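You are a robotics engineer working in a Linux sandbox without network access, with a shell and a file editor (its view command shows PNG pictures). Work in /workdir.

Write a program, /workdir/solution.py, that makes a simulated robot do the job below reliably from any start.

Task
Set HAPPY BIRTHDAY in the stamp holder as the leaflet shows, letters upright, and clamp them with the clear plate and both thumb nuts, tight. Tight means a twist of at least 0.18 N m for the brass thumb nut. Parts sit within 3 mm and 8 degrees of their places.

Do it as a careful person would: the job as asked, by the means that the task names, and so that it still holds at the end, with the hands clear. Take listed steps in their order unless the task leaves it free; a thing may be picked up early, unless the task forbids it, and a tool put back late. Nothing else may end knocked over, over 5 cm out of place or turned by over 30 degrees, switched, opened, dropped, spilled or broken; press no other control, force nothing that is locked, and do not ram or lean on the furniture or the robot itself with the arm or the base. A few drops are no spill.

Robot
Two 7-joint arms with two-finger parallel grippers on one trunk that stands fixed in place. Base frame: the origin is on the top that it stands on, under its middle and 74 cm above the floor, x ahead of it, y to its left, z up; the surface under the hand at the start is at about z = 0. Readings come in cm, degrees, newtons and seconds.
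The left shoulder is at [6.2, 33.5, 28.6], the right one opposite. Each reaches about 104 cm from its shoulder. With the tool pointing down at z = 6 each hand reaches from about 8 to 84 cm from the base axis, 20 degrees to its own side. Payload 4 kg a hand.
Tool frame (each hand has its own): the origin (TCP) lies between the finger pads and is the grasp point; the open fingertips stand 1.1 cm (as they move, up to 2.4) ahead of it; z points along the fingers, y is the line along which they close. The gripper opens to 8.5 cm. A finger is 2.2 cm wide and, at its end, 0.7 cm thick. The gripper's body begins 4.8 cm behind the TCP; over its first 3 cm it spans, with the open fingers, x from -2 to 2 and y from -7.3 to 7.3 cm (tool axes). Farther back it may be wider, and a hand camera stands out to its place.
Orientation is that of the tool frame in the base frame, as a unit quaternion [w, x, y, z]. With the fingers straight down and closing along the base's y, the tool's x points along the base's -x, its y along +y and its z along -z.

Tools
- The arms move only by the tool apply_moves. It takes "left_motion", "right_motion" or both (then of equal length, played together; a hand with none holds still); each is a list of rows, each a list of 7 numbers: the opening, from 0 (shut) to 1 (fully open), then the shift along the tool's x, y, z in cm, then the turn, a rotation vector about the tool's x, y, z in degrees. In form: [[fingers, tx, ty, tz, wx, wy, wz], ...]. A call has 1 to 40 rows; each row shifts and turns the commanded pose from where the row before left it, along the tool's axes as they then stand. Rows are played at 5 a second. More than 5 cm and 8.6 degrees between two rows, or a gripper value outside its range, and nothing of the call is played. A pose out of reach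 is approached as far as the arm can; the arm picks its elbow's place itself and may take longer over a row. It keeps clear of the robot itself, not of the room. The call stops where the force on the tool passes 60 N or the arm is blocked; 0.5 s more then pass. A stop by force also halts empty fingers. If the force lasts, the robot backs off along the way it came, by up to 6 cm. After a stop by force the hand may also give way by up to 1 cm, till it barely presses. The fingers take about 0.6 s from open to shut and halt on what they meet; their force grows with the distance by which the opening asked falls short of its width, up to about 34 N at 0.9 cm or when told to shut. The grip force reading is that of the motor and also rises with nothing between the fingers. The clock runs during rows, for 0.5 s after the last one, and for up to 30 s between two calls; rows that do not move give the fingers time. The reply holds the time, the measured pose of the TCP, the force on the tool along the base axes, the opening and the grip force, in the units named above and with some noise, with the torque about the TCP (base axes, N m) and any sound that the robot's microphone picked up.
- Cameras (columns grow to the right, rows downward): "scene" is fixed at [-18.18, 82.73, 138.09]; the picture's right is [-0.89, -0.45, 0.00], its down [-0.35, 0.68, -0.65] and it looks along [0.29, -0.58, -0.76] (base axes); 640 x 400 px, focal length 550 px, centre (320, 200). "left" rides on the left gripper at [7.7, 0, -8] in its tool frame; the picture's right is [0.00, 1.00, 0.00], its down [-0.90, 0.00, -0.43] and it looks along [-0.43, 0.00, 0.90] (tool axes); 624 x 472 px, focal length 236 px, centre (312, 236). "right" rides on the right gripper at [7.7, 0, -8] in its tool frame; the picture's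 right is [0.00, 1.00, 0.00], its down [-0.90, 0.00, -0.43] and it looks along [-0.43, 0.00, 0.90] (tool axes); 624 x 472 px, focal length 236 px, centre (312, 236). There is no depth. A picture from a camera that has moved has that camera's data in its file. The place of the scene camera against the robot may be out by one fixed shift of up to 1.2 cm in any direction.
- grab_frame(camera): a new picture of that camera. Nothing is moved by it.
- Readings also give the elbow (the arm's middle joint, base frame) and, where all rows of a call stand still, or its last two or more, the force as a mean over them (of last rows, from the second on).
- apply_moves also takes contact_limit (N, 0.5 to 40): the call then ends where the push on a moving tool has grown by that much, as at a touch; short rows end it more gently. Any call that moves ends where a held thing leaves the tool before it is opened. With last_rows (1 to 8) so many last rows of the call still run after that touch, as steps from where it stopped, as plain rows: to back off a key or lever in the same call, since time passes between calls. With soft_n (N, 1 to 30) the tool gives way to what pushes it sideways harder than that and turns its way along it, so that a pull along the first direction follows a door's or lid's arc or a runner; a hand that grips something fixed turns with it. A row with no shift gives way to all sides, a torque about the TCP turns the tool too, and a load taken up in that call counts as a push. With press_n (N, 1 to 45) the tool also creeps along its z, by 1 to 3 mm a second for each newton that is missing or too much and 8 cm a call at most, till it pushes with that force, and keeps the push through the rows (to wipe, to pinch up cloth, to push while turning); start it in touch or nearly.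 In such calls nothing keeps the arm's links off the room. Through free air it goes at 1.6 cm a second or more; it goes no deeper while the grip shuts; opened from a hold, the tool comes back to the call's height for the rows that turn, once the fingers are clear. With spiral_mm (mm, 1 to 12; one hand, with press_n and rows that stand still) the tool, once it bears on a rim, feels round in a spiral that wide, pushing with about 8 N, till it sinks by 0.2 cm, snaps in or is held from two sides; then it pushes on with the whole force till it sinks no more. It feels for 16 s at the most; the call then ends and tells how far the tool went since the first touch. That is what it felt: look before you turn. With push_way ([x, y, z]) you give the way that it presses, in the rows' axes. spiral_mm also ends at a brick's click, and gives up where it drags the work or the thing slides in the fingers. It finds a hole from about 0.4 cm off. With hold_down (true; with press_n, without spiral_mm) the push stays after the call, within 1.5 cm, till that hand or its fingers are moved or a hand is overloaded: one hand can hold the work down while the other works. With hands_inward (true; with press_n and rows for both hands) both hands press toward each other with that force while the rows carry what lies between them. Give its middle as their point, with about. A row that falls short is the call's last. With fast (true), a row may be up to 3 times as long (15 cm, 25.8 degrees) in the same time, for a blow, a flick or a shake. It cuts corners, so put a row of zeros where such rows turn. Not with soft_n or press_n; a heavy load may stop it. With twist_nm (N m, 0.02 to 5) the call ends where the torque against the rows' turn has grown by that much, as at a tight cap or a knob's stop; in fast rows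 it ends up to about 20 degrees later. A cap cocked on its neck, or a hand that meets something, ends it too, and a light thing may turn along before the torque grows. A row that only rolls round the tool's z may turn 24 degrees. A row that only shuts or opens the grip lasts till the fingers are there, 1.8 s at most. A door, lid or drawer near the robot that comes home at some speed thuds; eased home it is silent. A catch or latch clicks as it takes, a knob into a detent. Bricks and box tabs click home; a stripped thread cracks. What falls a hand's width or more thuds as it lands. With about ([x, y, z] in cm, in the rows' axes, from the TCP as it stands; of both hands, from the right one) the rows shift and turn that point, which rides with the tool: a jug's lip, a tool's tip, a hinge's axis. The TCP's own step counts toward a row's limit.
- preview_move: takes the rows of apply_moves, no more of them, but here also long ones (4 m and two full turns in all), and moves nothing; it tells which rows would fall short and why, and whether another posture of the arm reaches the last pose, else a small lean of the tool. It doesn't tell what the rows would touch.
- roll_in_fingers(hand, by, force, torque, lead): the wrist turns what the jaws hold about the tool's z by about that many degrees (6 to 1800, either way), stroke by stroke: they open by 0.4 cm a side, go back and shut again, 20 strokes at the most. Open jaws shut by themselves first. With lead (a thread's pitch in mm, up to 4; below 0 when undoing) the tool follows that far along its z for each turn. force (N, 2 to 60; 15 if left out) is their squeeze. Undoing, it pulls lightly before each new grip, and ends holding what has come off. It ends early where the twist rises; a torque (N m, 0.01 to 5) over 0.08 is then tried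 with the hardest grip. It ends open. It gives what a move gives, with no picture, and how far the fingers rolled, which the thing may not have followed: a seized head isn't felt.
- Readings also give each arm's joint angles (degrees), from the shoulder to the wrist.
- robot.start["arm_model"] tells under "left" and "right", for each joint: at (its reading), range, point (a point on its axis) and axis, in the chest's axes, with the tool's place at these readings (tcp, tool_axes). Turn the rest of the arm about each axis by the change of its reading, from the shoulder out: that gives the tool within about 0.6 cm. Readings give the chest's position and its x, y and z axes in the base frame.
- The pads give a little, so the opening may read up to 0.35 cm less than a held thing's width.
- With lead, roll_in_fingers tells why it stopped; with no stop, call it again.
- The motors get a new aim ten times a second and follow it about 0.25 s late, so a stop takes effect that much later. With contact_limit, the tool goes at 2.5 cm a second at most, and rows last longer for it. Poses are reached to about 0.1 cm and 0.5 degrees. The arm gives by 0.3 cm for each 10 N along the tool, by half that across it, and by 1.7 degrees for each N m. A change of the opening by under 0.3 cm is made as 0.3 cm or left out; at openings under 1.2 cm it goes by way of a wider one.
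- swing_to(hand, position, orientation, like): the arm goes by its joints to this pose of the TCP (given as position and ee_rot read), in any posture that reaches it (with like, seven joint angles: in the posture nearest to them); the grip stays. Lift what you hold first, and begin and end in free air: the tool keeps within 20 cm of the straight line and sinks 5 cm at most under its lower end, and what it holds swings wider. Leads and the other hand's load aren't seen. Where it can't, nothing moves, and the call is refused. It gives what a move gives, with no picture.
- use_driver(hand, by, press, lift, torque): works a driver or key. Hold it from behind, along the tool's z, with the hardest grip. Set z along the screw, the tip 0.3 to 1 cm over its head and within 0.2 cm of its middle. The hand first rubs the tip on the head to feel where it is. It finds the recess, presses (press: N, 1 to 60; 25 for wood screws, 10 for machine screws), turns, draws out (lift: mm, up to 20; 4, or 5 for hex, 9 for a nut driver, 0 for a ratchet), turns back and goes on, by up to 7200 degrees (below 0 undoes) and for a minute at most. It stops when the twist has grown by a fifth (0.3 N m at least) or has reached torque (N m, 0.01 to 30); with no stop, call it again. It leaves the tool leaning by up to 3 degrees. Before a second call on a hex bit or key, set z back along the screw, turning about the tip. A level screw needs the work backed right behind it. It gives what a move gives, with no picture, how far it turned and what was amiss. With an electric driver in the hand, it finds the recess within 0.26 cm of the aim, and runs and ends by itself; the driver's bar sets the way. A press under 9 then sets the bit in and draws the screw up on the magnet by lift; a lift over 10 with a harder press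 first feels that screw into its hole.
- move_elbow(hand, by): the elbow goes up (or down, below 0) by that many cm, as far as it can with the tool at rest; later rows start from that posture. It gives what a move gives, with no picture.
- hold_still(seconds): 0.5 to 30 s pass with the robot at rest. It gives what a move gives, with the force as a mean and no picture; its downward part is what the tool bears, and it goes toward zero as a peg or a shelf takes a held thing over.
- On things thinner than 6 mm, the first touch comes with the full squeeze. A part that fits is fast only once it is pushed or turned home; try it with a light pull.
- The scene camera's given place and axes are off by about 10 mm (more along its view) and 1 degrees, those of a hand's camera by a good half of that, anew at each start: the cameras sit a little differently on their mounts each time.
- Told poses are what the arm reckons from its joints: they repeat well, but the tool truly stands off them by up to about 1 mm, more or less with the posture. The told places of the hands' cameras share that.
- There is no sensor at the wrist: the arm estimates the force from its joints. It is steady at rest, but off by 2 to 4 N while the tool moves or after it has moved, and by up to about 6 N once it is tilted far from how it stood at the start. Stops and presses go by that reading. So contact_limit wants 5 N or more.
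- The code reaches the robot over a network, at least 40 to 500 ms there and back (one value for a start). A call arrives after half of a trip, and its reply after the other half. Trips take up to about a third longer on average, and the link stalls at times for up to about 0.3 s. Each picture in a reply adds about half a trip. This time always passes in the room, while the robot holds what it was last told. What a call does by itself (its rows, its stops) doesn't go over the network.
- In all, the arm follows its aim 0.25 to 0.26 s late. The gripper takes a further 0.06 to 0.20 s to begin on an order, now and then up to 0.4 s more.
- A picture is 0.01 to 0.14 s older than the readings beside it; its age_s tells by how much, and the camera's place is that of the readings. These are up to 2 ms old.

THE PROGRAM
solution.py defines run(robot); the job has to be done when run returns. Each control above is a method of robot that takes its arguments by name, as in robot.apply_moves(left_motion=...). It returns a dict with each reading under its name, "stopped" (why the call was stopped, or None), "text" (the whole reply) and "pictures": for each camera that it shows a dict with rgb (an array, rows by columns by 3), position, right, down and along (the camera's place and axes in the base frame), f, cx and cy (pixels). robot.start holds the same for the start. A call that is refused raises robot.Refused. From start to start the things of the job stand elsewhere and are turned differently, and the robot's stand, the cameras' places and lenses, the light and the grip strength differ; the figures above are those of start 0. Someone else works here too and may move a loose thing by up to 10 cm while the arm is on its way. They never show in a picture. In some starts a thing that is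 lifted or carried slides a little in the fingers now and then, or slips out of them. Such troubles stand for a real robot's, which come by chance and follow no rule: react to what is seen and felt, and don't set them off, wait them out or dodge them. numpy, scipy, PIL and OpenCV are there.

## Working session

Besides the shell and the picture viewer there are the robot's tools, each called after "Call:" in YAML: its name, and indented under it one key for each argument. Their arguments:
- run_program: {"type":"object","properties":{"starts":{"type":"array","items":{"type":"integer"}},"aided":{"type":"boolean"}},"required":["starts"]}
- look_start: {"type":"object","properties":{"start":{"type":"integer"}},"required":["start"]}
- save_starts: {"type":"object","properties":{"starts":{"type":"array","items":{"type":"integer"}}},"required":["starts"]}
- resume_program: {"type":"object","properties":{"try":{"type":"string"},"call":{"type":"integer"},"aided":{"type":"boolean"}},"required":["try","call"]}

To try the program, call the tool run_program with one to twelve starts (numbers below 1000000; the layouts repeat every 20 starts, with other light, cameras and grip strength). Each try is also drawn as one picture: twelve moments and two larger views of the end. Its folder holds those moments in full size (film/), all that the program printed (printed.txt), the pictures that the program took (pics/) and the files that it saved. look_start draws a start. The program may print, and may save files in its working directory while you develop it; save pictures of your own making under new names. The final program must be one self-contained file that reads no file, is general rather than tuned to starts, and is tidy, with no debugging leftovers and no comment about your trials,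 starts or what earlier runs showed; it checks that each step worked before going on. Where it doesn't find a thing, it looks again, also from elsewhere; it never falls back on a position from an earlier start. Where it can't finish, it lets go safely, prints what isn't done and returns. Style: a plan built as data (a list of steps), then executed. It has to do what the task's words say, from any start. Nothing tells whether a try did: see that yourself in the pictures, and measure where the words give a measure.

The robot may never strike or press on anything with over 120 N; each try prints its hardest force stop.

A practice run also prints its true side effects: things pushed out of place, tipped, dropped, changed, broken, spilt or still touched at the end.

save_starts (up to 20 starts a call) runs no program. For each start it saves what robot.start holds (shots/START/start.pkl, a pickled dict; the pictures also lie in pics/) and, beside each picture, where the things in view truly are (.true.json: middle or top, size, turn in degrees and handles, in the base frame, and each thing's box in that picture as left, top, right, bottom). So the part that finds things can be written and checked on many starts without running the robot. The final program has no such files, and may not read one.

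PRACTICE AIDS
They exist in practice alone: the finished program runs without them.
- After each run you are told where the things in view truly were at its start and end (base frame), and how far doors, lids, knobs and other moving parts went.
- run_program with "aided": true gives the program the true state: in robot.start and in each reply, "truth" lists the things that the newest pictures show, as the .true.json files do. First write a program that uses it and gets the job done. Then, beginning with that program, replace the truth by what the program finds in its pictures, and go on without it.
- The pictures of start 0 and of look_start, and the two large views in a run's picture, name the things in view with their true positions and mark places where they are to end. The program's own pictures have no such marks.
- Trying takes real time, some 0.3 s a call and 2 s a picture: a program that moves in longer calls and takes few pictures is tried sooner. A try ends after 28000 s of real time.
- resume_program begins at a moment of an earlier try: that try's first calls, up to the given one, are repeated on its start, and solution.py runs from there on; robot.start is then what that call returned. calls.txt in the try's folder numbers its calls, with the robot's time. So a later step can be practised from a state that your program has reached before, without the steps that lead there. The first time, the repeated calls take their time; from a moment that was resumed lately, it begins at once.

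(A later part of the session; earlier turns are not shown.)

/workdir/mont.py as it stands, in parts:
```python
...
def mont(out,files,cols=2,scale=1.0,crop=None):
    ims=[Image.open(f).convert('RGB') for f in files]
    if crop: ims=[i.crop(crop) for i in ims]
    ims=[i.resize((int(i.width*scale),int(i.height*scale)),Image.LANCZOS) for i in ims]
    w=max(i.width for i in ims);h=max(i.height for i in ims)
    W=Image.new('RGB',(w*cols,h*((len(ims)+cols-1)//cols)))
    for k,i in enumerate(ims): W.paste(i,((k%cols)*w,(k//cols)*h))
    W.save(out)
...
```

Call:
run_program:
  starts: [7000,7001,7002,7003,7004,7005,7006,7007,7008,7009,7010,7011]

```text
start 7000: the program ran to its end; ended at 1198 s after 509 calls; force stops 0; side effects: none; picture: runs/027_start7000/film.png
truly, at the start (base frame, cm): letter h peg middle [43.3, 11.2, 3.5], turned 52.0 degrees; letter a peg middle [48.4, -28.8, 3.5], turned 177.0 degrees; letter p peg middle [42.1, 7.0, 3.5], turned -93.0 degrees; letter p peg middle [41.3, -38.2, 3.5], turned 57.0 degrees; letter y peg middle [37.4, 21.4, 3.5], turned -169.0 degrees; letter b peg middle [37.7, -23.5, 3.5], turned -60.0 degrees; letter i peg middle [51.0, 11.1, 1.3], turned -1.0 degrees; letter r peg middle [46.1, -22.4, 3.5], turned 33.0 degrees; letter t peg middle [37.7, 7.1, 3.5], turned -100.0 degrees; letter h peg middle [39.8, -41.6, 3.5], turned 153.0 degrees; letter a peg middle [33.1, -6.7, 3.5], turned -52.0 degrees; letter y peg middle [30.7, -27.4, 3.5], turned -50.0 degrees; clamp plate middle [38.5, -7.0, 4.0], turned -90.0 degrees; brass thumb nut middle [46.8, -5.3, 2.4], turned -175.0 degrees; brass thumb nut middle [46.7, -12.4, 2.4], turned -154.0 degrees; letter stamp leaflet middle [61.9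, -8.5, 13.3], turned -91.0 degrees
truly, at the end (base frame, cm): letter h peg middle [28.9, -3.0, 3.6], turned -90.0 degrees; letter a peg middle [25.1, -12.0, 3.6], turned -91.0 degrees; letter p peg middle [28.9, -7.0, 3.6], turned -90.0 degrees; letter p peg middle [29.0, -9.1, 3.6], turned -90.0 degrees; letter y peg middle [28.9, -11.1, 3.6], turned -90.0 degrees; letter b peg middle [25.1, 0.0, 3.6], turned -90.0 degrees; letter i peg middle [25.1, -2.0, 3.6], turned 90.0 degrees; letter r peg middle [25.1, -4.0, 3.6], turned -90.0 degrees; letter t peg middle [25.1, -5.9, 3.6], turned -90.0 degrees; letter h peg middle [25.1, -8.0, 3.6], turned -90.0 degrees; letter d peg middle [25.1, -10.0, 3.6], turned -90.0 degrees; letter a peg middle [28.9, -5.0, 3.6], turned -90.0 degrees; letter y peg middle [25.1, -14.0, 3.6], turned -90.0 degrees; clamp plate middle [27.0, -6.9, 7.2], turned -90.0 degrees; brass thumb nut middle [27.0, -16.8, 6.9], turned -171.0 degrees; brass thumb nut middle [27.0, 2.8, 6.9], turned 126.0 degrees
HAPPY BIRTHDAY is set and clamped.

start 7001: the program ran to its end; ended at 1286 s after 637 calls; force stops 0; side effects: none; picture: runs/027_start7001/film.png
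truly, at the start (base frame, cm): letter h peg middle [36.1, 14.2, 3.5], turned -75.0 degrees; letter a peg middle [45.8, -23.5, 2.5], turned 2.0 degrees; letter p peg middle [31.8, 6.9, 3.5], turned 161.0 degrees; letter p peg middle [26.9, -52.7, 0.8], turned 137.0 degrees; letter y peg middle [23.0, 28.7, 3.5], turned -149.0 degrees; letter b peg middle [33.6, -26.7, 3.5], turned -155.0 degrees; letter i peg middle [41.0, 21.7, 3.5], turned -174.0 degrees; letter r peg middle [40.3, -10.3, 3.5], turned 45.0 degrees; letter t peg middle [24.2, 6.4, 3.5], turned 162.0 degrees; letter h peg middle [26.5, -42.6, 3.5], turned -166.0 degrees; letter d peg middle [34.5, 19.0, 3.5], turned -131.0 degrees; letter a peg middle [41.6, -2.9, 3.5], turned -57.0 degrees; letter y peg middle [37.8, -25.6, 3.5], turned -159.0 degrees; clamp plate middle [33.5, -7.0, 4.0], turned -90.0 degrees; brass thumb nut middle [41.6, 14.7, 2.4], turned 108.0 degrees; brass thumb nut middle [41.6, -17.3, 2.4], turned -64.0 degrees
truly, at the end (base frame, cm): letter h peg middle [24.0, -3.0, 3.6], turned -91.0 degrees; letter a peg middle [20.0, -12.1, 3.6], turned -90.0 degrees; letter y peg middle [20.0, -14.1, 3.6], turned -90.0 degrees; letter b peg middle [20.3, 0.0, 3.6], turned -91.0 degrees; letter i peg middle [20.2, -2.0, 3.6], turned 90.0 degrees; letter r peg middle [20.2, -4.0, 3.6], turned -91.0 degrees; letter t peg middle [20.2, -6.0, 3.6], turned -90.0 degrees; letter h peg middle [20.1, -8.0, 3.6], turned -91.0 degrees; letter d peg middle [20.1, -10.1, 3.6], turned -91.0 degrees; letter a peg middle [24.0, -5.1, 3.6], turned -91.0 degrees; letter y peg middle [24.0, -11.1, 3.6], turned -90.0 degrees; clamp plate middle [22.0, -7.1, 7.2], turned -90.0 degrees; brass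 thumb nut middle [22.1, 2.8, 6.9], turned 23.0 degrees; brass thumb nut middle [21.9, -16.8, 6.9], turned -82.0 degrees; letter n peg middle [22.5, -37.8, 3.7], turned -90.0 degrees; letter k peg middle [29.5, -28.6, 3.7], turned -90.0 degrees
lay the plate over the studs: the plate does not go over the studs
getting clear: there is no room to put the plate down
getting clear: there is no room to put the plate down
getting clear: the left hand did not get where it was sent: stopped in row 3 (left hand): the held thing left the tool; the commanded pose is now the measured one
HAPPY BIRTHDAY is set and clamped.

start 7002: the program ran to its end; ended at 969 s after 448 calls; force stops 0; side effects: none; picture: runs/027_start7002/film.png
truly, at the start (base frame, cm): letter h peg middle [38.2, 20.1, 3.5], turned 157.0 degrees; letter a peg middle [40.8, -23.7, 3.5], turned 170.0 degrees; letter p peg middle [27.5, 20.0, 3.7], turned -90.0 degrees; letter p peg middle [30.4, -35.9, 3.5], turned -72.0 degrees; letter y peg middle [30.3, 38.6, 3.5], turned 10.0 degrees; letter b peg middle [29.8, -15.4, 3.5], turned 94.0 degrees; letter i peg middle [47.4, 28.7, 3.5], turned 163.0 degrees; letter r peg middle [45.2, -14.3, 3.5], turned -21.0 degrees; letter t peg middle [32.9, -0.4, 3.5], turned -70.0 degrees; letter h peg middle [46.6, -25.9, 3.5], turned 42.0 degrees; letter d peg middle [42.5, 26.2, 3.5], turned -115.0 degrees; letter a peg middle [31.3, 19.9, 3.5], turned -144.0 degrees; letter y peg middle [32.8, -4.0, 3.5], turned 69.0 degrees; clamp plate middle [38.5, 3.0, 4.0], turned -90.0 degrees; brass thumb nut middle [45.3, 15.4, 2.4], turned -151.0 degrees; brass thumb nut middle [44.5, -7.4, 2.4], turned 162.0 degrees
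truly, at the end (base frame, cm): letter h peg middle [29.0, 7.0, 3.6], turned -91.0 degrees; letter a peg middle [29.0, 4.9, 3.6], turned -90.0 degrees; letter p peg middle [28.9, 2.9, 3.6], turned -90.0 degrees; letter p peg middle [28.9, 0.9, 3.6], turned -90.0 degrees; letter y peg middle [28.9, -1.1, 3.6], turned -90.0 degrees; letter b peg middle [25.2, 10.0, 3.6], turned -90.0 degrees; letter i peg middle [25.2, 8.0, 3.6], turned -90.0 degrees; letter r peg middle [25.1, 6.0, 3.6], turned -90.0 degrees; letter t peg middle [25.1, 4.0, 3.6], turned -90.0 degrees; letter h peg middle [25.0, 1.9, 3.6], turned -90.0 degrees; letter d peg middle [25.0, 0.0, 3.6], turned -90.0 degrees; letter a peg middle [25.0, -2.1, 3.6], turned -90.0 degrees; letter y peg middle [25.1, -4.1, 3.6], turned -90.0 degrees; clamp plate middle [26.9, 2.9, 7.2], turned -90.0 degrees; brass thumb nut middle [27.1, 12.8, 6.9], turned 129.0 degrees; brass thumb nut middle [26.9, -6.8, 6.9], turned 165.0 degrees
HAPPY BIRTHDAY is set and clamped.

start 7003: the program ran to its end; ended at 924 s after 488 calls; force stops 0; side effects: none; picture: runs/027_start7003/film.png
truly, at the start (base frame, cm): letter h peg middle [31.6, 21.3, 3.5], turned -99.0 degrees; letter a peg middle [35.4, -27.7, 3.5], turned -155.0 degrees; letter p peg middle [38.7, 17.6, 3.5], turned 127.0 degrees; letter p peg middle [36.5, -22.0, 3.5], turned -14.0 degrees; letter y peg middle [24.9, 30.4, 3.5], turned 84.0 degrees; letter b peg middle [28.0, 8.6, 3.5], turned -89.0 degrees; letter i peg middle [43.1, 25.1, 3.5], turned -115.0 degrees; letter r peg middle [35.9, -6.8, 3.5], turned -37.0 degrees; letter t peg middle [39.5, 22.5, 3.5], turned -99.0 degrees; letter h peg middle [25.9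, -28.5, 3.5], turned -164.0 degrees; letter d peg middle [43.0, 16.4, 3.5], turned -75.0 degrees; letter a peg middle [40.4, 8.3, 3.5], turned 34.0 degrees; letter y peg middle [26.3, -5.6, 3.5], turned 33.0 degrees; clamp plate middle [33.5, 8.0, 4.0], turned -90.0 degrees; brass thumb nut middle [26.4, 23.0, 2.4], turned -117.0 degrees; brass thumb nut middle [39.7, 4.1, 2.4], turned 4.0 degrees
truly, at the end (base frame, cm): letter h peg middle [24.0, 12.0, 3.6], turned -92.0 degrees; letter a peg middle [20.0, 3.0, 3.6], turned -91.0 degrees; letter p peg middle [23.9, 7.9, 3.6], turned -91.0 degrees; letter p peg middle [23.9, 5.9, 3.6], turned -92.0 degrees; letter y peg middle [20.0, 1.0, 3.6], turned -91.0 degrees; letter b peg middle [20.3, 15.1, 3.6], turned -91.0 degrees; letter i peg middle [20.2, 13.1, 3.6], turned -91.0 degrees; letter r peg middle [20.1, 11.1, 3.6], turned -91.0 degrees; letter t peg middle [20.1, 9.1, 3.6], turned -91.0 degrees; letter h peg middle [20.0, 7.0, 3.6], turned -91.0 degrees; letter d peg middle [20.0, 5.0, 3.6], turned -91.0 degrees; letter a peg middle [24.0, 10.0, 3.6], turned -91.0 degrees; letter y peg middle [23.8, 3.9, 3.6], turned -91.0 degrees; clamp plate middle [21.9, 8.1, 7.2], turned -91.0 degrees; brass thumb nut middle [21.8, -1.8, 6.9], turned -140.0 degrees; brass thumb nut middle [22.2, 17.8, 6.9], turned -89.0 degrees
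HAPPY BIRTHDAY is set and clamped.

start 7004: the program ran to its end; ended at 1006 s after 493 calls; force stops 0; side effects: none; picture: runs/027_start7004/film.png
truly, at the start (base frame, cm): letter h peg middle [25.7, 16.8, 3.5], turned 95.0 degrees; letter a peg middle [42.6, -25.9, 3.5], turned 94.0 degrees; letter p peg middle [27.6, 11.8, 3.5], turned -68.0 degrees; letter p peg middle [34.1, -26.9, 3.5], turned -136.0 degrees; letter y peg middle [22.0, 32.8, 3.5], turned 54.0 degrees; letter b peg middle [28.5, -16.1, 3.5], turned 89.0 degrees; letter i peg middle [32.9, 37.0, 3.5], turned 171.0 degrees; letter r peg middle [32.0, -19.8, 3.5], turned 178.0 degrees; letter t peg middle [38.0, 11.7, 3.5], turned -44.0 degrees; letter h peg middle [38.3, -37.0, 3.5], turned -161.0 degrees; letter d peg middle [25.4, 30.3, 3.5], turned -70.0 degrees; letter a peg middle [28.3, 5.3, 3.5], turned 105.0 degrees; letter y peg middle [39.0, -13.3, 3.5], turned 36.0 degrees; clamp plate middle [33.5, -2.0, 4.0], turned -90.0 degrees; brass thumb nut middle [33.5, 16.0, 2.4], turned 75.0 degrees; brass thumb nut middle [40.4, -8.1, 2.4], turned -97.0 degrees
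truly, at the end (base frame, cm): letter h peg middle [20.1, -3.1, 3.6], turned -90.0 degrees; letter a peg middle [24.0, 0.0, 3.6], turned -91.0 degrees; letter p peg middle [24.0, -2.0, 3.6], turned -90.0 degrees; letter p peg middle [24.0, -4.1, 3.6], turned -91.0 degrees; letter y peg middle [20.1, -9.1, 3.6], turned -91.0 degrees; letter b peg middle [20.2, 5.0, 3.6], turned -90.0 degrees; letter i peg middle [20.1, 3.0, 3.6], turned 90.0 degrees; letter r peg middle [20.1, 1.0, 3.6], turned -90.0 degrees; letter t peg middle [20.1, -1.0, 3.6], turned -90.0 degrees; letter h peg middle [24.0, 2.0, 3.6], turned -91.0 degrees; letter d peg middle [20.1, -5.1, 3.6], turned -91.0 degrees; letter a peg middle [20.1, -7.0, 3.6], turned -90.0 degrees; letter y peg middle [23.9, -6.1, 3.6], turned -91.0 degrees; clamp plate middle [22.0, -2.0, 7.2], turned -90.0 degrees; brass thumb nut middle [21.9, -11.8, 7.0], turned 129.0 degrees; brass thumb nut middle [22.1, 7.8, 6.9], turned 116.0 degrees
HAPPY BIRTHDAY is set and clamped.

start 7005: the program ran to its end; ended at 884 s after 477 calls; force stops 0; side effects: none; picture: runs/027_start7005/film.png
truly, at the start (base frame, cm): letter h peg middle [41.1, 27.7, 3.5], turned -149.0 degrees; letter a peg middle [49.9, -16.6, 2.0], turned -179.0 degrees; letter p peg middle [43.8, 10.1, 3.5], turned -127.0 degrees; letter p peg middle [26.3, -27.8, 3.5], turned -121.0 degrees; letter y peg middle [37.6, 40.7, 3.5], turned 158.0 degrees; letter b peg middle [46.2, -1.1, 3.5], turned -128.0 degrees; letter i peg middle [40.9, 38.8, 3.5], turned -33.0 degrees; letter r peg middle [33.7, -5.5, 3.5], turned -54.0 degrees; letter t peg middle [26.1, 21.7, 3.5], turned 8.0 degrees; letter h peg middle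 [40.8, -16.1, 3.5], turned 25.0 degrees; letter d peg middle [43.7, 33.6, 3.5], turned -151.0 degrees; letter a peg middle [44.4, 13.6, 3.5], turned 156.0 degrees; letter y peg middle [27.5, -9.0, 3.7], turned -90.0 degrees; clamp plate middle [38.5, 8.0, 4.0], turned -90.0 degrees; brass thumb nut middle [46.9, 24.6, 2.4], turned -167.0 degrees; brass thumb nut middle [46.8, -12.4, 2.4], turned -154.0 degrees
truly, at the end (base frame, cm): letter h peg middle [25.0, 7.0, 3.6], turned -91.0 degrees; letter a peg middle [25.0, 3.0, 3.6], turned -91.0 degrees; letter p peg middle [28.9, 7.9, 3.6], turned -91.0 degrees; letter p peg middle [28.9, 5.9, 3.6], turned -91.0 degrees; letter y peg middle [24.9, 1.0, 3.6], turned -91.0 degrees; letter b peg middle [25.2, 15.1, 3.6], turned -91.0 degrees; letter i peg middle [25.2, 13.1, 3.6], turned -91.0 degrees; letter r peg middle [25.2, 11.1, 3.6], turned -91.0 degrees; letter t peg middle [25.1, 9.1, 3.6], turned -91.0 degrees; letter h peg middle [29.0, 12.0, 3.6], turned -91.0 degrees; letter d peg middle [25.0, 5.0, 3.6], turned -91.0 degrees; letter a peg middle [29.0, 9.9, 3.6], turned -91.0 degrees; letter y peg middle [28.9, 3.9, 3.6], turned -91.0 degrees; clamp plate middle [27.0, 8.0, 7.2], turned -91.0 degrees; brass thumb nut middle [27.2, 17.8, 6.9], turned 36.0 degrees; brass thumb nut middle [26.8, -1.8, 7.0], turned -101.0 degrees
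HAPPY BIRTHDAY is set and clamped.

start 7006: the program ran to its end; ended at 1047 s after 510 calls; force stops 0; side effects: none; picture: runs/027_start7006/film.png
truly, at the start (base frame, cm): letter h peg middle [33.1, 0.6, 3.5], turned -44.0 degrees; letter a peg middle [47.3, -22.5, 3.5], turned 16.0 degrees; letter p peg middle [45.2, 14.6, 3.5], turned 29.0 degrees; letter p peg middle [29.5, -33.0, 3.5], turned -30.0 degrees; letter y peg middle [31.5, 34.4, 2.3], turned -169.0 degrees; letter b peg middle [27.5, -18.6, 3.7], turned -90.0 degrees; letter i peg middle [25.6, 36.5, 3.5], turned 87.0 degrees; letter r peg middle [32.9, 8.8, 3.5], turned -94.0 degrees; letter t peg middle [44.8, 1.8, 3.5], turned 120.0 degrees; letter h peg middle [48.5, -10.5, 3.5], turned 57.0 degrees; letter d peg middle [37.6, 33.4, 3.5], turned -19.0 degrees; letter a peg middle [46.2, 23.9, 3.5], turned 163.0 degrees; letter y peg middle [43.6, -8.0, 3.5], turned -16.0 degrees; clamp plate middle [38.5, 3.0, 4.0], turned -90.0 degrees; brass thumb nut middle [43.5, 18.5, 2.4], turned 94.0 degrees; brass thumb nut middle [38.6, -17.2, 2.4], turned -179.0 degrees
truly, at the end (base frame, cm): letter h peg middle [29.0, 7.0, 3.6], turned -91.0 degrees; letter a peg middle [25.0, -2.1, 3.6], turned -91.0 degrees; letter p peg middle [29.0, 3.0, 3.6], turned -91.0 degrees; letter p peg middle [28.9, 0.9, 3.6], turned -91.0 degrees; letter y peg middle [25.0, -4.1, 3.6], turned -91.0 degrees; letter b peg middle [25.3, 10.1, 3.6], turned -91.0 degrees; letter i peg middle [25.2, 8.1, 3.6], turned -91.0 degrees; letter r peg middle [25.1, 6.1, 3.6], turned -91.0 degrees; letter t peg middle [25.1, 4.1, 3.6], turned -91.0 degrees; letter h peg middle [25.1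, 1.9, 3.6], turned -91.0 degrees; letter d peg middle [25.0, -0.1, 3.6], turned -91.0 degrees; letter a peg middle [29.0, 4.9, 3.6], turned -91.0 degrees; letter y peg middle [28.9, -1.1, 3.6], turned -91.0 degrees; clamp plate middle [26.9, 2.9, 7.2], turned -91.0 degrees; brass thumb nut middle [27.2, 12.8, 6.9], turned 5.0 degrees; brass thumb nut middle [26.9, -6.8, 6.9], turned 162.0 degrees
HAPPY BIRTHDAY is set and clamped.

start 7007: the program ran to its end; ended at 993 s after 507 calls; force stops 0; side effects: none; picture: runs/027_start7007/film.png
truly, at the start (base frame, cm): letter h peg middle [40.9, 17.2, 3.5], turned -80.0 degrees; letter a peg middle [26.7, -26.2, 3.5], turned -173.0 degrees; letter p peg middle [33.3, 13.2, 3.5], turned -26.0 degrees; letter p peg middle [25.4, -38.4, 3.5], turned 30.0 degrees; letter y peg middle [40.1, 25.9, 3.5], turned -95.0 degrees; letter b peg middle [26.1, -22.5, 3.5], turned -117.0 degrees; letter i peg middle [22.7, 35.9, 3.5], turned -96.0 degrees; letter r peg middle [24.5, -16.2, 3.5], turned -32.0 degrees; letter t peg middle [27.7, 11.6, 3.5], turned 48.0 degrees; letter h peg middle [43.6, -25.4, 3.5], turned -170.0 degrees; letter d peg middle [26.1, 37.3, 3.5], turned -91.0 degrees; letter a peg middle [28.0, -9.7, 3.5], turned -12.0 degrees; letter y peg middle [32.8, -19.4, 3.5], turned 19.0 degrees; clamp plate middle [33.5, -2.0, 4.0], turned -90.0 degrees; brass thumb nut middle [41.8, 0.6, 2.4], turned 125.0 degrees; brass thumb nut middle [39.7, -11.9, 2.4], turned 34.0 degrees
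truly, at the end (base frame, cm): letter h peg middle [24.0, 2.0, 3.6], turned -91.0 degrees; letter a peg middle [20.0, -7.0, 3.6], turned -91.0 degrees; letter p peg middle [24.0, -2.1, 3.6], turned -91.0 degrees; letter p peg middle [24.0, -4.1, 3.6], turned -91.0 degrees; letter y peg middle [23.9, -6.1, 3.6], turned -91.0 degrees; letter b peg middle [20.2, 5.1, 3.6], turned -91.0 degrees; letter i peg middle [20.2, 3.1, 3.6], turned -91.0 degrees; letter r peg middle [20.1, 1.1, 3.6], turned -91.0 degrees; letter t peg middle [20.1, -0.9, 3.6], turned -91.0 degrees; letter h peg middle [20.0, -3.0, 3.6], turned -91.0 degrees; letter d peg middle [20.0, -5.0, 3.6], turned -91.0 degrees; letter a peg middle [24.0, -0.1, 3.6], turned -91.0 degrees; letter y peg middle [20.0, -9.0, 3.6], turned -91.0 degrees; clamp plate middle [22.1, -2.1, 7.2], turned -91.0 degrees; brass thumb nut middle [22.2, 7.8, 6.9], turned 45.0 degrees; brass thumb nut middle [21.9, -11.8, 6.9], turned 31.0 degrees
HAPPY BIRTHDAY is set and clamped.

start 7008: the program ran to its end; ended at 990 s after 467 calls; force stops 0; side effects: none; picture: runs/027_start7008/film.png
truly, at the start (base frame, cm): letter h peg middle [38.6, 24.4, 3.5], turned 81.0 degrees; letter a peg middle [26.6, -33.3, 3.5], turned -79.0 degrees; letter p peg middle [34.5, 20.4, 3.5], turned -138.0 degrees; letter p peg middle [33.2, -24.9, 3.5], turned -95.0 degrees; letter y peg middle [32.7, 27.1, 3.5], turned 36.0 degrees; letter b peg middle [28.0, -10.7, 3.5], turned 160.0 degrees; letter i peg middle [31.7, 36.6, 3.5], turned 94.0 degrees; letter r peg middle [41.4, 4.3, 3.5], turned 82.0 degrees; letter t peg middle [39.2, 17.2, 3.5], turned -54.0 degrees; letter h peg middle [35.2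, -28.5, 3.5], turned -81.0 degrees; letter d peg middle [37.8, 37.3, 3.5], turned 107.0 degrees; letter a peg middle [29.5, 20.0, 3.7], turned -90.0 degrees; letter y peg middle [40.3, -14.8, 3.5], turned 3.0 degrees; clamp plate middle [33.5, 3.0, 4.0], turned -90.0 degrees; brass thumb nut middle [41.9, 9.6, 2.4], turned 135.0 degrees; brass thumb nut middle [36.5, -16.0, 2.4], turned -90.0 degrees
truly, at the end (base frame, cm): letter h peg middle [20.1, 2.0, 3.6], turned -90.0 degrees; letter a peg middle [20.1, -2.0, 3.6], turned -91.0 degrees; letter p peg middle [24.0, 2.9, 3.6], turned -90.0 degrees; letter p peg middle [23.9, 0.9, 3.6], turned -91.0 degrees; letter y peg middle [23.9, -1.1, 3.6], turned -91.0 degrees; letter b peg middle [20.2, 10.1, 3.6], turned -90.0 degrees; letter i peg middle [20.2, 8.1, 3.6], turned -90.0 degrees; letter r peg middle [20.1, 6.1, 3.6], turned -90.0 degrees; letter t peg middle [20.1, 4.1, 3.6], turned -90.0 degrees; letter h peg middle [24.0, 7.0, 3.6], turned -90.0 degrees; letter d peg middle [20.0, 0.0, 3.6], turned -90.0 degrees; letter a peg middle [23.9, 5.0, 3.6], turned -90.0 degrees; letter y peg middle [20.1, -4.0, 3.6], turned -91.0 degrees; clamp plate middle [22.0, 3.1, 7.2], turned -90.0 degrees; brass thumb nut middle [22.1, 12.8, 6.9], turned 30.0 degrees; brass thumb nut middle [21.9, -6.8, 7.0], turned -31.0 degrees
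HAPPY BIRTHDAY is set and clamped.

start 7009: the program ran to its end; ended at 930 s after 497 calls; force stops 0; side effects: none; picture: runs/027_start7009/film.png
truly, at the start (base frame, cm): letter h peg middle [41.4, 17.9, 3.5], turned 29.0 degrees; letter a peg middle [43.3, -10.5, 3.5], turned 148.0 degrees; letter p peg middle [40.5, 3.5, 3.5], turned 151.0 degrees; letter p peg middle [36.0, -39.0, 3.5], turned -117.0 degrees; letter y peg middle [32.5, 20.5, 3.5], turned -74.0 degrees; letter b peg middle [39.8, -3.2, 3.5], turned 99.0 degrees; letter i peg middle [36.3, 35.5, 3.5], turned -161.0 degrees; letter r peg middle [27.1, -17.0, 3.5], turned 2.0 degrees; letter t peg middle [40.6, 13.4, 3.5], turned -51.0 degrees; letter h peg middle [26.2, -29.4, 3.5], turned -90.0 degrees; letter d peg middle [38.4, 28.3, 3.5], turned -40.0 degrees; letter a peg middle [28.3, -6.8, 3.5], turned -22.0 degrees; letter y peg middle [41.5, -18.7, 3.5], turned 75.0 degrees; clamp plate middle [33.5, -2.0, 4.0], turned -90.0 degrees; brass thumb nut middle [36.5, 17.0, 2.4], turned -90.0 degrees; brass thumb nut middle [33.6, -22.1, 2.4], turned -135.0 degrees
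truly, at the end (base frame, cm): letter h peg middle [20.0, -3.0, 3.6], turned -90.0 degrees; letter a peg middle [20.0, -7.1, 3.6], turned -90.0 degrees; letter p peg middle [23.9, -2.0, 3.6], turned -90.0 degrees; letter p peg middle [23.9, -4.1, 3.6], turned -90.0 degrees; letter y peg middle [23.9, -6.1, 3.6], turned -90.0 degrees; letter b peg middle [20.0, 5.0, 3.6], turned -90.0 degrees; letter i peg middle [20.0, 3.0, 3.6], turned 90.0 degrees; letter r peg middle [20.0, 1.0, 3.6], turned -90.0 degrees; letter t peg middle [20.0, -1.0, 3.6], turned -90.0 degrees; letter h peg middle [23.9, 2.0, 3.6], turned -90.0 degrees; letter d peg middle [20.0, -5.1, 3.6], turned -90.0 degrees; letter a peg middle [23.9, 0.0, 3.6], turned -90.0 degrees; letter y peg middle [20.0, -9.1, 3.6], turned -90.0 degrees; clamp plate middle [21.9, -2.0, 7.2], turned -90.0 degrees; brass thumb nut middle [21.9, -11.8, 7.0], turned -30.0 degrees; brass thumb nut middle [22.0, 7.8, 6.9], turned 82.0 degrees
run the left nut down onto the plate: the fingers did not close on the nut
HAPPY BIRTHDAY is set and clamped.

start 7010: the program ran to its end; ended at 1041 s after 505 calls; force stops 0; side effects: none; picture: runs/027_start7010/film.png
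truly, at the start (base frame, cm): letter h peg middle [45.9, 15.3, 3.5], turned -160.0 degrees; letter a peg middle [45.6, -20.5, 3.5], turned 67.0 degrees; letter p peg middle [31.4, 18.1, 3.5], turned 84.0 degrees; letter p peg middle [37.9, -31.0, 3.5], turned 154.0 degrees; letter y peg middle [47.8, 19.2, 3.5], turned -171.0 degrees; letter b peg middle [27.5, -14.0, 3.7], turned -177.0 degrees; letter i peg middle [48.5, 30.2, 3.5], turned 45.0 degrees; letter r peg middle [41.5, -17.6, 3.5], turned 177.0 degrees; letter t peg middle [38.0, 17.9, 3.5], turned 159.0 degrees; letter d peg middle [38.1, 29.7, 3.5], turned 134.0 degrees; letter a peg middle [45.7, -8.3, 3.5], turned -63.0 degrees; letter y peg middle [38.5, -13.6, 3.5], turned 156.0 degrees; clamp plate middle [38.5, 3.0, 4.0], turned -90.0 degrees; brass thumb nut middle [46.8, -0.6, 2.4], turned -119.0 degrees; brass thumb nut middle [45.6, 5.6, 2.4], turned -31.0 degrees; letter stamp leaflet middle [61.5, 5.0, 13.3], turned -93.0 degrees
truly, at the end (base frame, cm): letter h peg middle [29.0, 7.0, 3.6], turned -91.0 degrees; letter a peg middle [24.9, -2.0, 3.6], turned -91.0 degrees; letter p peg middle [28.8, 0.9, 3.6], turned -91.0 degrees; letter p peg middle [28.9, 2.9, 3.6], turned -91.0 degrees; letter y peg middle [24.9, -4.0, 3.6], turned -91.0 degrees; letter b peg middle [25.2, 10.1, 3.6], turned -91.0 degrees; letter i peg middle [25.1, 8.1, 3.6], turned -91.0 degrees; letter r peg middle [25.1, 6.1, 3.6], turned -91.0 degrees; letter t peg middle [25.0, 4.1, 3.6], turned -91.0 degrees; letter h peg middle [25.0, 2.0, 3.6], turned -91.0 degrees; letter d peg middle [25.0, 0.0, 3.6], turned -91.0 degrees; letter a peg middle [29.0, 4.9, 3.6], turned -91.0 degrees; letter y peg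 middle [28.8, -1.1, 3.6], turned -91.0 degrees; clamp plate middle [27.0, 2.9, 7.2], turned -91.0 degrees; brass thumb nut middle [26.8, -6.8, 6.9], turned -152.0 degrees; brass thumb nut middle [27.2, 12.8, 6.9], turned -109.0 degrees
HAPPY BIRTHDAY is set and clamped.

start 7011: the program ran to its end; ended at 1015 s after 459 calls; force stops 0; side effects: none; picture: runs/027_start7011/film.png
truly, at the start (base frame, cm): letter h peg middle [32.9, 11.3, 3.5], turned 174.0 degrees; letter a peg middle [37.5, -38.4, 3.5], turned -131.0 degrees; letter p peg middle [26.4, 11.7, 2.3], turned -171.0 degrees; letter p peg middle [25.9, -35.0, 3.5], turned 39.0 degrees; letter y peg middle [35.6, 27.8, 3.5], turned 13.0 degrees; letter b peg middle [41.6, -15.0, 3.5], turned 105.0 degrees; letter i peg middle [35.6, 35.9, 3.5], turned 145.0 degrees; letter r peg middle [41.9, -5.9, 3.5], turned 62.0 degrees; letter t peg middle [36.9, 17.0, 3.5], turned 69.0 degrees; letter h peg middle [37.3, -26.8, 3.5], turned -161.0 degrees; letter d peg middle [26.8, 37.8, 3.5], turned -5.0 degrees; letter a peg middle [41.4, 5.6, 3.5], turned 33.0 degrees; letter y peg middle [25.7, -22.2, 3.5], turned 137.0 degrees; clamp plate middle [33.5, -2.0, 4.0], turned -90.0 degrees; brass thumb nut middle [41.3, 14.0, 2.4], turned 79.0 degrees; brass thumb nut middle [33.4, -20.4, 2.4], turned 28.0 degrees
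truly, at the end (base frame, cm): letter h peg middle [24.0, 2.0, 3.6], turned -91.0 degrees; letter a peg middle [24.0, -0.1, 3.6], turned -91.0 degrees; letter p peg middle [23.9, -4.1, 3.6], turned -91.0 degrees; letter p peg middle [23.9, -2.1, 3.6], turned -91.0 degrees; letter y peg middle [23.8, -6.1, 3.6], turned -91.0 degrees; letter b peg middle [20.2, 5.1, 3.6], turned -91.0 degrees; letter i peg middle [20.1, 3.1, 3.6], turned 89.0 degrees; letter r peg middle [20.1, 1.1, 3.6], turned -91.0 degrees; letter t peg middle [20.1, -1.0, 3.6], turned -91.0 degrees; letter h peg middle [20.0, -3.0, 3.6], turned -91.0 degrees; letter d peg middle [20.0, -5.0, 3.6], turned -91.0 degrees; letter a peg middle [20.0, -7.0, 3.6], turned -91.0 degrees; letter y peg middle [20.0, -9.0, 3.6], turned -91.0 degrees; clamp plate middle [21.9, -2.1, 7.2], turned -91.0 degrees; brass thumb nut middle [22.2, 7.8, 6.9], turned -8.0 degrees; brass thumb nut middle [21.8, -11.8, 6.9], turned 11.0 degrees
HAPPY BIRTHDAY is set and clamped.
```

```bash
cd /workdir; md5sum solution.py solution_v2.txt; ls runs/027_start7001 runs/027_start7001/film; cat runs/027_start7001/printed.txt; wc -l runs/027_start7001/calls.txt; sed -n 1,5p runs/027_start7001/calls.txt
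```

```text
b1406d4f00e499ddf4d9125d00bd1933  solution.py
b1406d4f00e499ddf4d9125d00bd1933  solution_v2.txt
runs/027_start7001:
calls.txt
film
film.png
pics
printed.txt
solution.py

runs/027_start7001/film:
00_0s.png
01_38s.png
02_74s.png
03_138s.png
04_199s.png
05_283s.png
06_397s.png
07_554s.png
08_756s.png
09_941s.png
10_1117s.png
11_1286s.png
lay the plate over the studs: the plate does not go over the studs
getting clear: there is no room to put the plate down
getting clear: there is no room to put the plate down
getting clear: the left hand did not get where it was sent: stopped in row 3 (left hand): the held thing left the tool; the commanded pose is now the measured one
HAPPY BIRTHDAY is set and clamped.
637 runs/027_start7001/calls.txt
1 2.0 s move_elbow
2 7.1 s apply_moves
3 8.9 s apply_moves
4 9.1 s grab_frame
5 11.2 s apply_moves
```

View /workdir/runs/027_start7001/film.png

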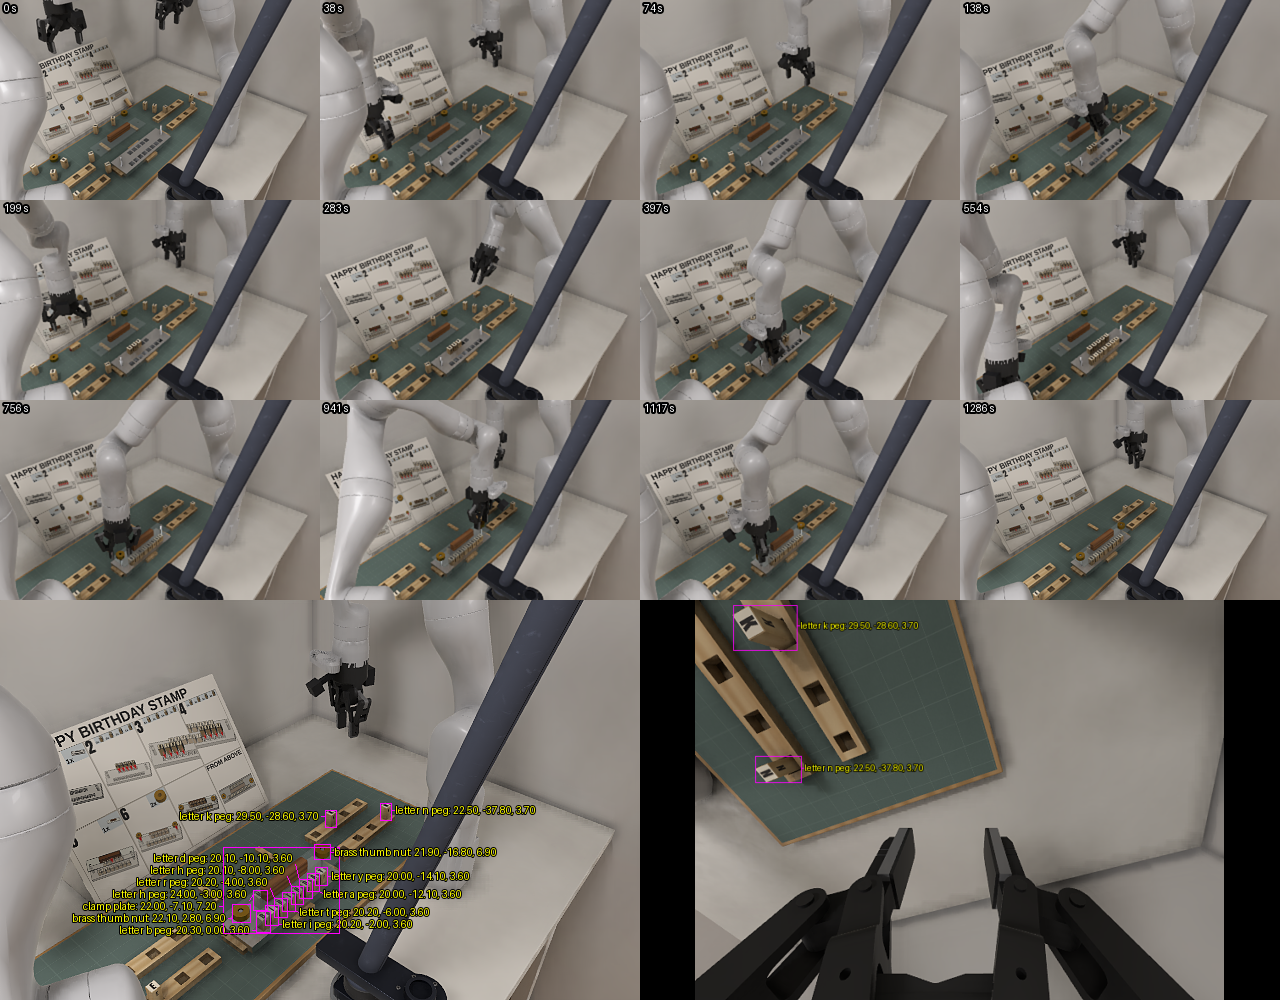

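```bash
cd /workdir && awk '$2>560 && $2<800' runs/027_start7001/calls.txt | awk '{printf "%s:%s:%s ", $1,$2,substr($4,1,5)} END{print ""}'; ls runs/027_start7001/pics | grep png | tail -45 | tr '\n' ' '; cat mont.py; cat runs/027_start7001/pics/$(ls runs/027_start7001/pics | grep json | tail -1)
```

```text
336:561.0:apply 337:562.1:apply 338:563.8:apply 339:564.0:grab_ 340:567.2:apply 341:567.5:previ 342:571.2:apply 343:571.5:grab_ 344:574.2:apply 345:575.4:apply 346:576.9:apply 347:580.5:apply 348:580.7:grab_ 349:584.8:apply 350:585.9:apply 351:587.7:apply 352:587.9:grab_ 353:590.0:apply 354:590.2:grab_ 355:593.4:apply 356:596.2:apply 357:596.5:grab_ 358:597.0:previ 359:599.1:apply 360:599.4:grab_ 361:602.0:apply 362:603.3:apply 363:604.9:apply 364:606.0:apply 365:606.2:grab_ 366:609.1:apply 367:609.4:grab_ 368:612.1:apply 369:629.5:apply 370:630.6:apply 371:632.9:apply 372:648.9:apply 373:650.0:apply 374:652.5:apply 375:652.8:grab_ 376:655.2:apply 377:656.5:apply 378:657.6:apply 379:657.9:grab_ 380:660.1:apply 381:661.6:apply 382:664.1:apply 383:665.4:apply 384:667.0:apply 385:667.2:previ 386:669.2:apply 387:669.4:grab_ 388:670.1:previ 389:671.8:apply 390:672.0:grab_ 391:672.6:previ 392:674.4:apply 393:674.6:grab_ 394:675.1:previ 395:677.0:apply 396:677.3:grab_ 397:677.7:previ 398:679.5:apply 399:679.7:grab_ 400:681.5:previ 401:684.5:apply 402:684.7:grab_ 403:687.3:apply 404:688.6:apply 405:690.2:apply 406:691.3:apply 407:691.6:grab_ 408:694.5:apply 409:694.7:grab_ 410:698.2:apply 411:715.5:apply 412:717.1:apply 413:718.6:apply 414:718.9:grab_ 415:719.8:previ 416:722.6:apply 417:722.8:grab_ 418:725.3:apply 419:726.6:apply 420:728.2:apply 421:731.1:apply 422:731.4:grab_ 423:734.5:apply 424:735.9:apply 425:737.4:apply 426:740.2:apply 427:742.9:apply 428:743.1:grab_ 429:745.6:apply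 430:746.5:apply 431:756.4:roll_ 432:760.2:apply 433:770.1:roll_ 434:773.9:apply 435:783.8:roll_ 436:787.7:apply 437:798.3:roll_ 
341_right.png 346_left.png 351_left.png 355_left.png 359_right.png 365_right.png 369_right.png 373_left.png 379_left.png 383_left.png 387_right.png 392_right.png 397_right.png 399_right.png 402_left.png 405_left.png 410_left.png 412_left.png 421_left.png 425_left.png 434_left.png 437_left.png 440_left.png 443_left.png 446_left.png 449_left.png 454_left.png 456_left.png 462_left.png 465_left.png 470_left.png 476_right.png 505_right.png 508_right.png 513_right.png 520_left.png 548_left.png 551_right.png 598_right.png 601_left.png 628_left.png 631_right.png 645_right.png 648_left.png 694_left.png import sys
from PIL import Image
def mont(out,files,cols=2,scale=1.0,crop=None):
    ims=[Image.open(f).convert('RGB') for f in files]
    if crop: ims=[i.crop(crop) for i in ims]
    ims=[i.resize((int(i.width*scale),int(i.height*scale)),Image.LANCZOS) for i in ims]
    w=max(i.width for i in ims);h=max(i.height for i in ims)
    W=Image.new('RGB',(w*cols,h*((len(ims)+cols-1)//cols)))
    for k,i in enumerate(ims): W.paste(i,((k%cols)*w,(k//cols)*h))
    W.save(out)
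if __name__=='__main__':
    mont(sys.argv[1],sys.argv[4:],int(sys.argv[2]),float(sys.argv[3]))
{"position": [25.66, -23.6, 21.11], "right": [-0.8739, -0.486, 0.0002], "down": [-0.4392, 0.7898, 0.4282], "along": [-0.2083, 0.3742, -0.9036], "f": 235.5, "cx": 312.0, "cy": 236.0, "age_s": 0.092}
```

```bash
cd /workdir && cat > cl.py <<'E'
"""pictures of a clean run by call number"""
import glob,os,sys
from mont import mont
def pics(d):
    d='/workdir/runs/'+d
    calls=[l.split() for l in open(d+'/calls.txt')]
    ns=[int(c[0]) for c in calls if c[3]=='grab_frame']
    files=[f for f in sorted(glob.glob(d+'/pics/*.png'),key=lambda f:int(os.path.basename(f).split('_')[0])) if not os.path.basename(f).startswith('000') and 'scene' not in f]
    return dict(zip(ns[::-1],files[::-1])),len(ns),len(files)
if __name__=='__main__':
    P,a,b=pics(sys.argv[1]); print(a,b)
    fs=[P[int(n)] for n in sys.argv[3:]]; print([os.path.basename(f) for f in fs]); mont('/workdir/pics/tmp.png',fs,int(sys.argv[2]))
E
python3 cl.py 027_start7001 3 354 357 360 365 367 375 379 387 390; ls runs/027_start7001/pics | grep png | wc -l; ls runs/027_start7001/pics | grep png | head -20 | tr '\n' ' '
```

```text
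123 123
['399_right.png', '402_left.png', '405_left.png', '410_left.png', '412_left.png', '421_left.png', '425_left.png', '434_left.png', '437_left.png']
126
000_left.png 000_right.png 000_scene.png 005_left.png 010_left.png 013_left.png 017_left.png 020_left.png 024_left.png 028_left.png 031_left.png 035_left.png 038_left.png 042_left.png 047_right.png 050_right.png 054_right.png 057_right.png 061_right.png 065_right.png 
```

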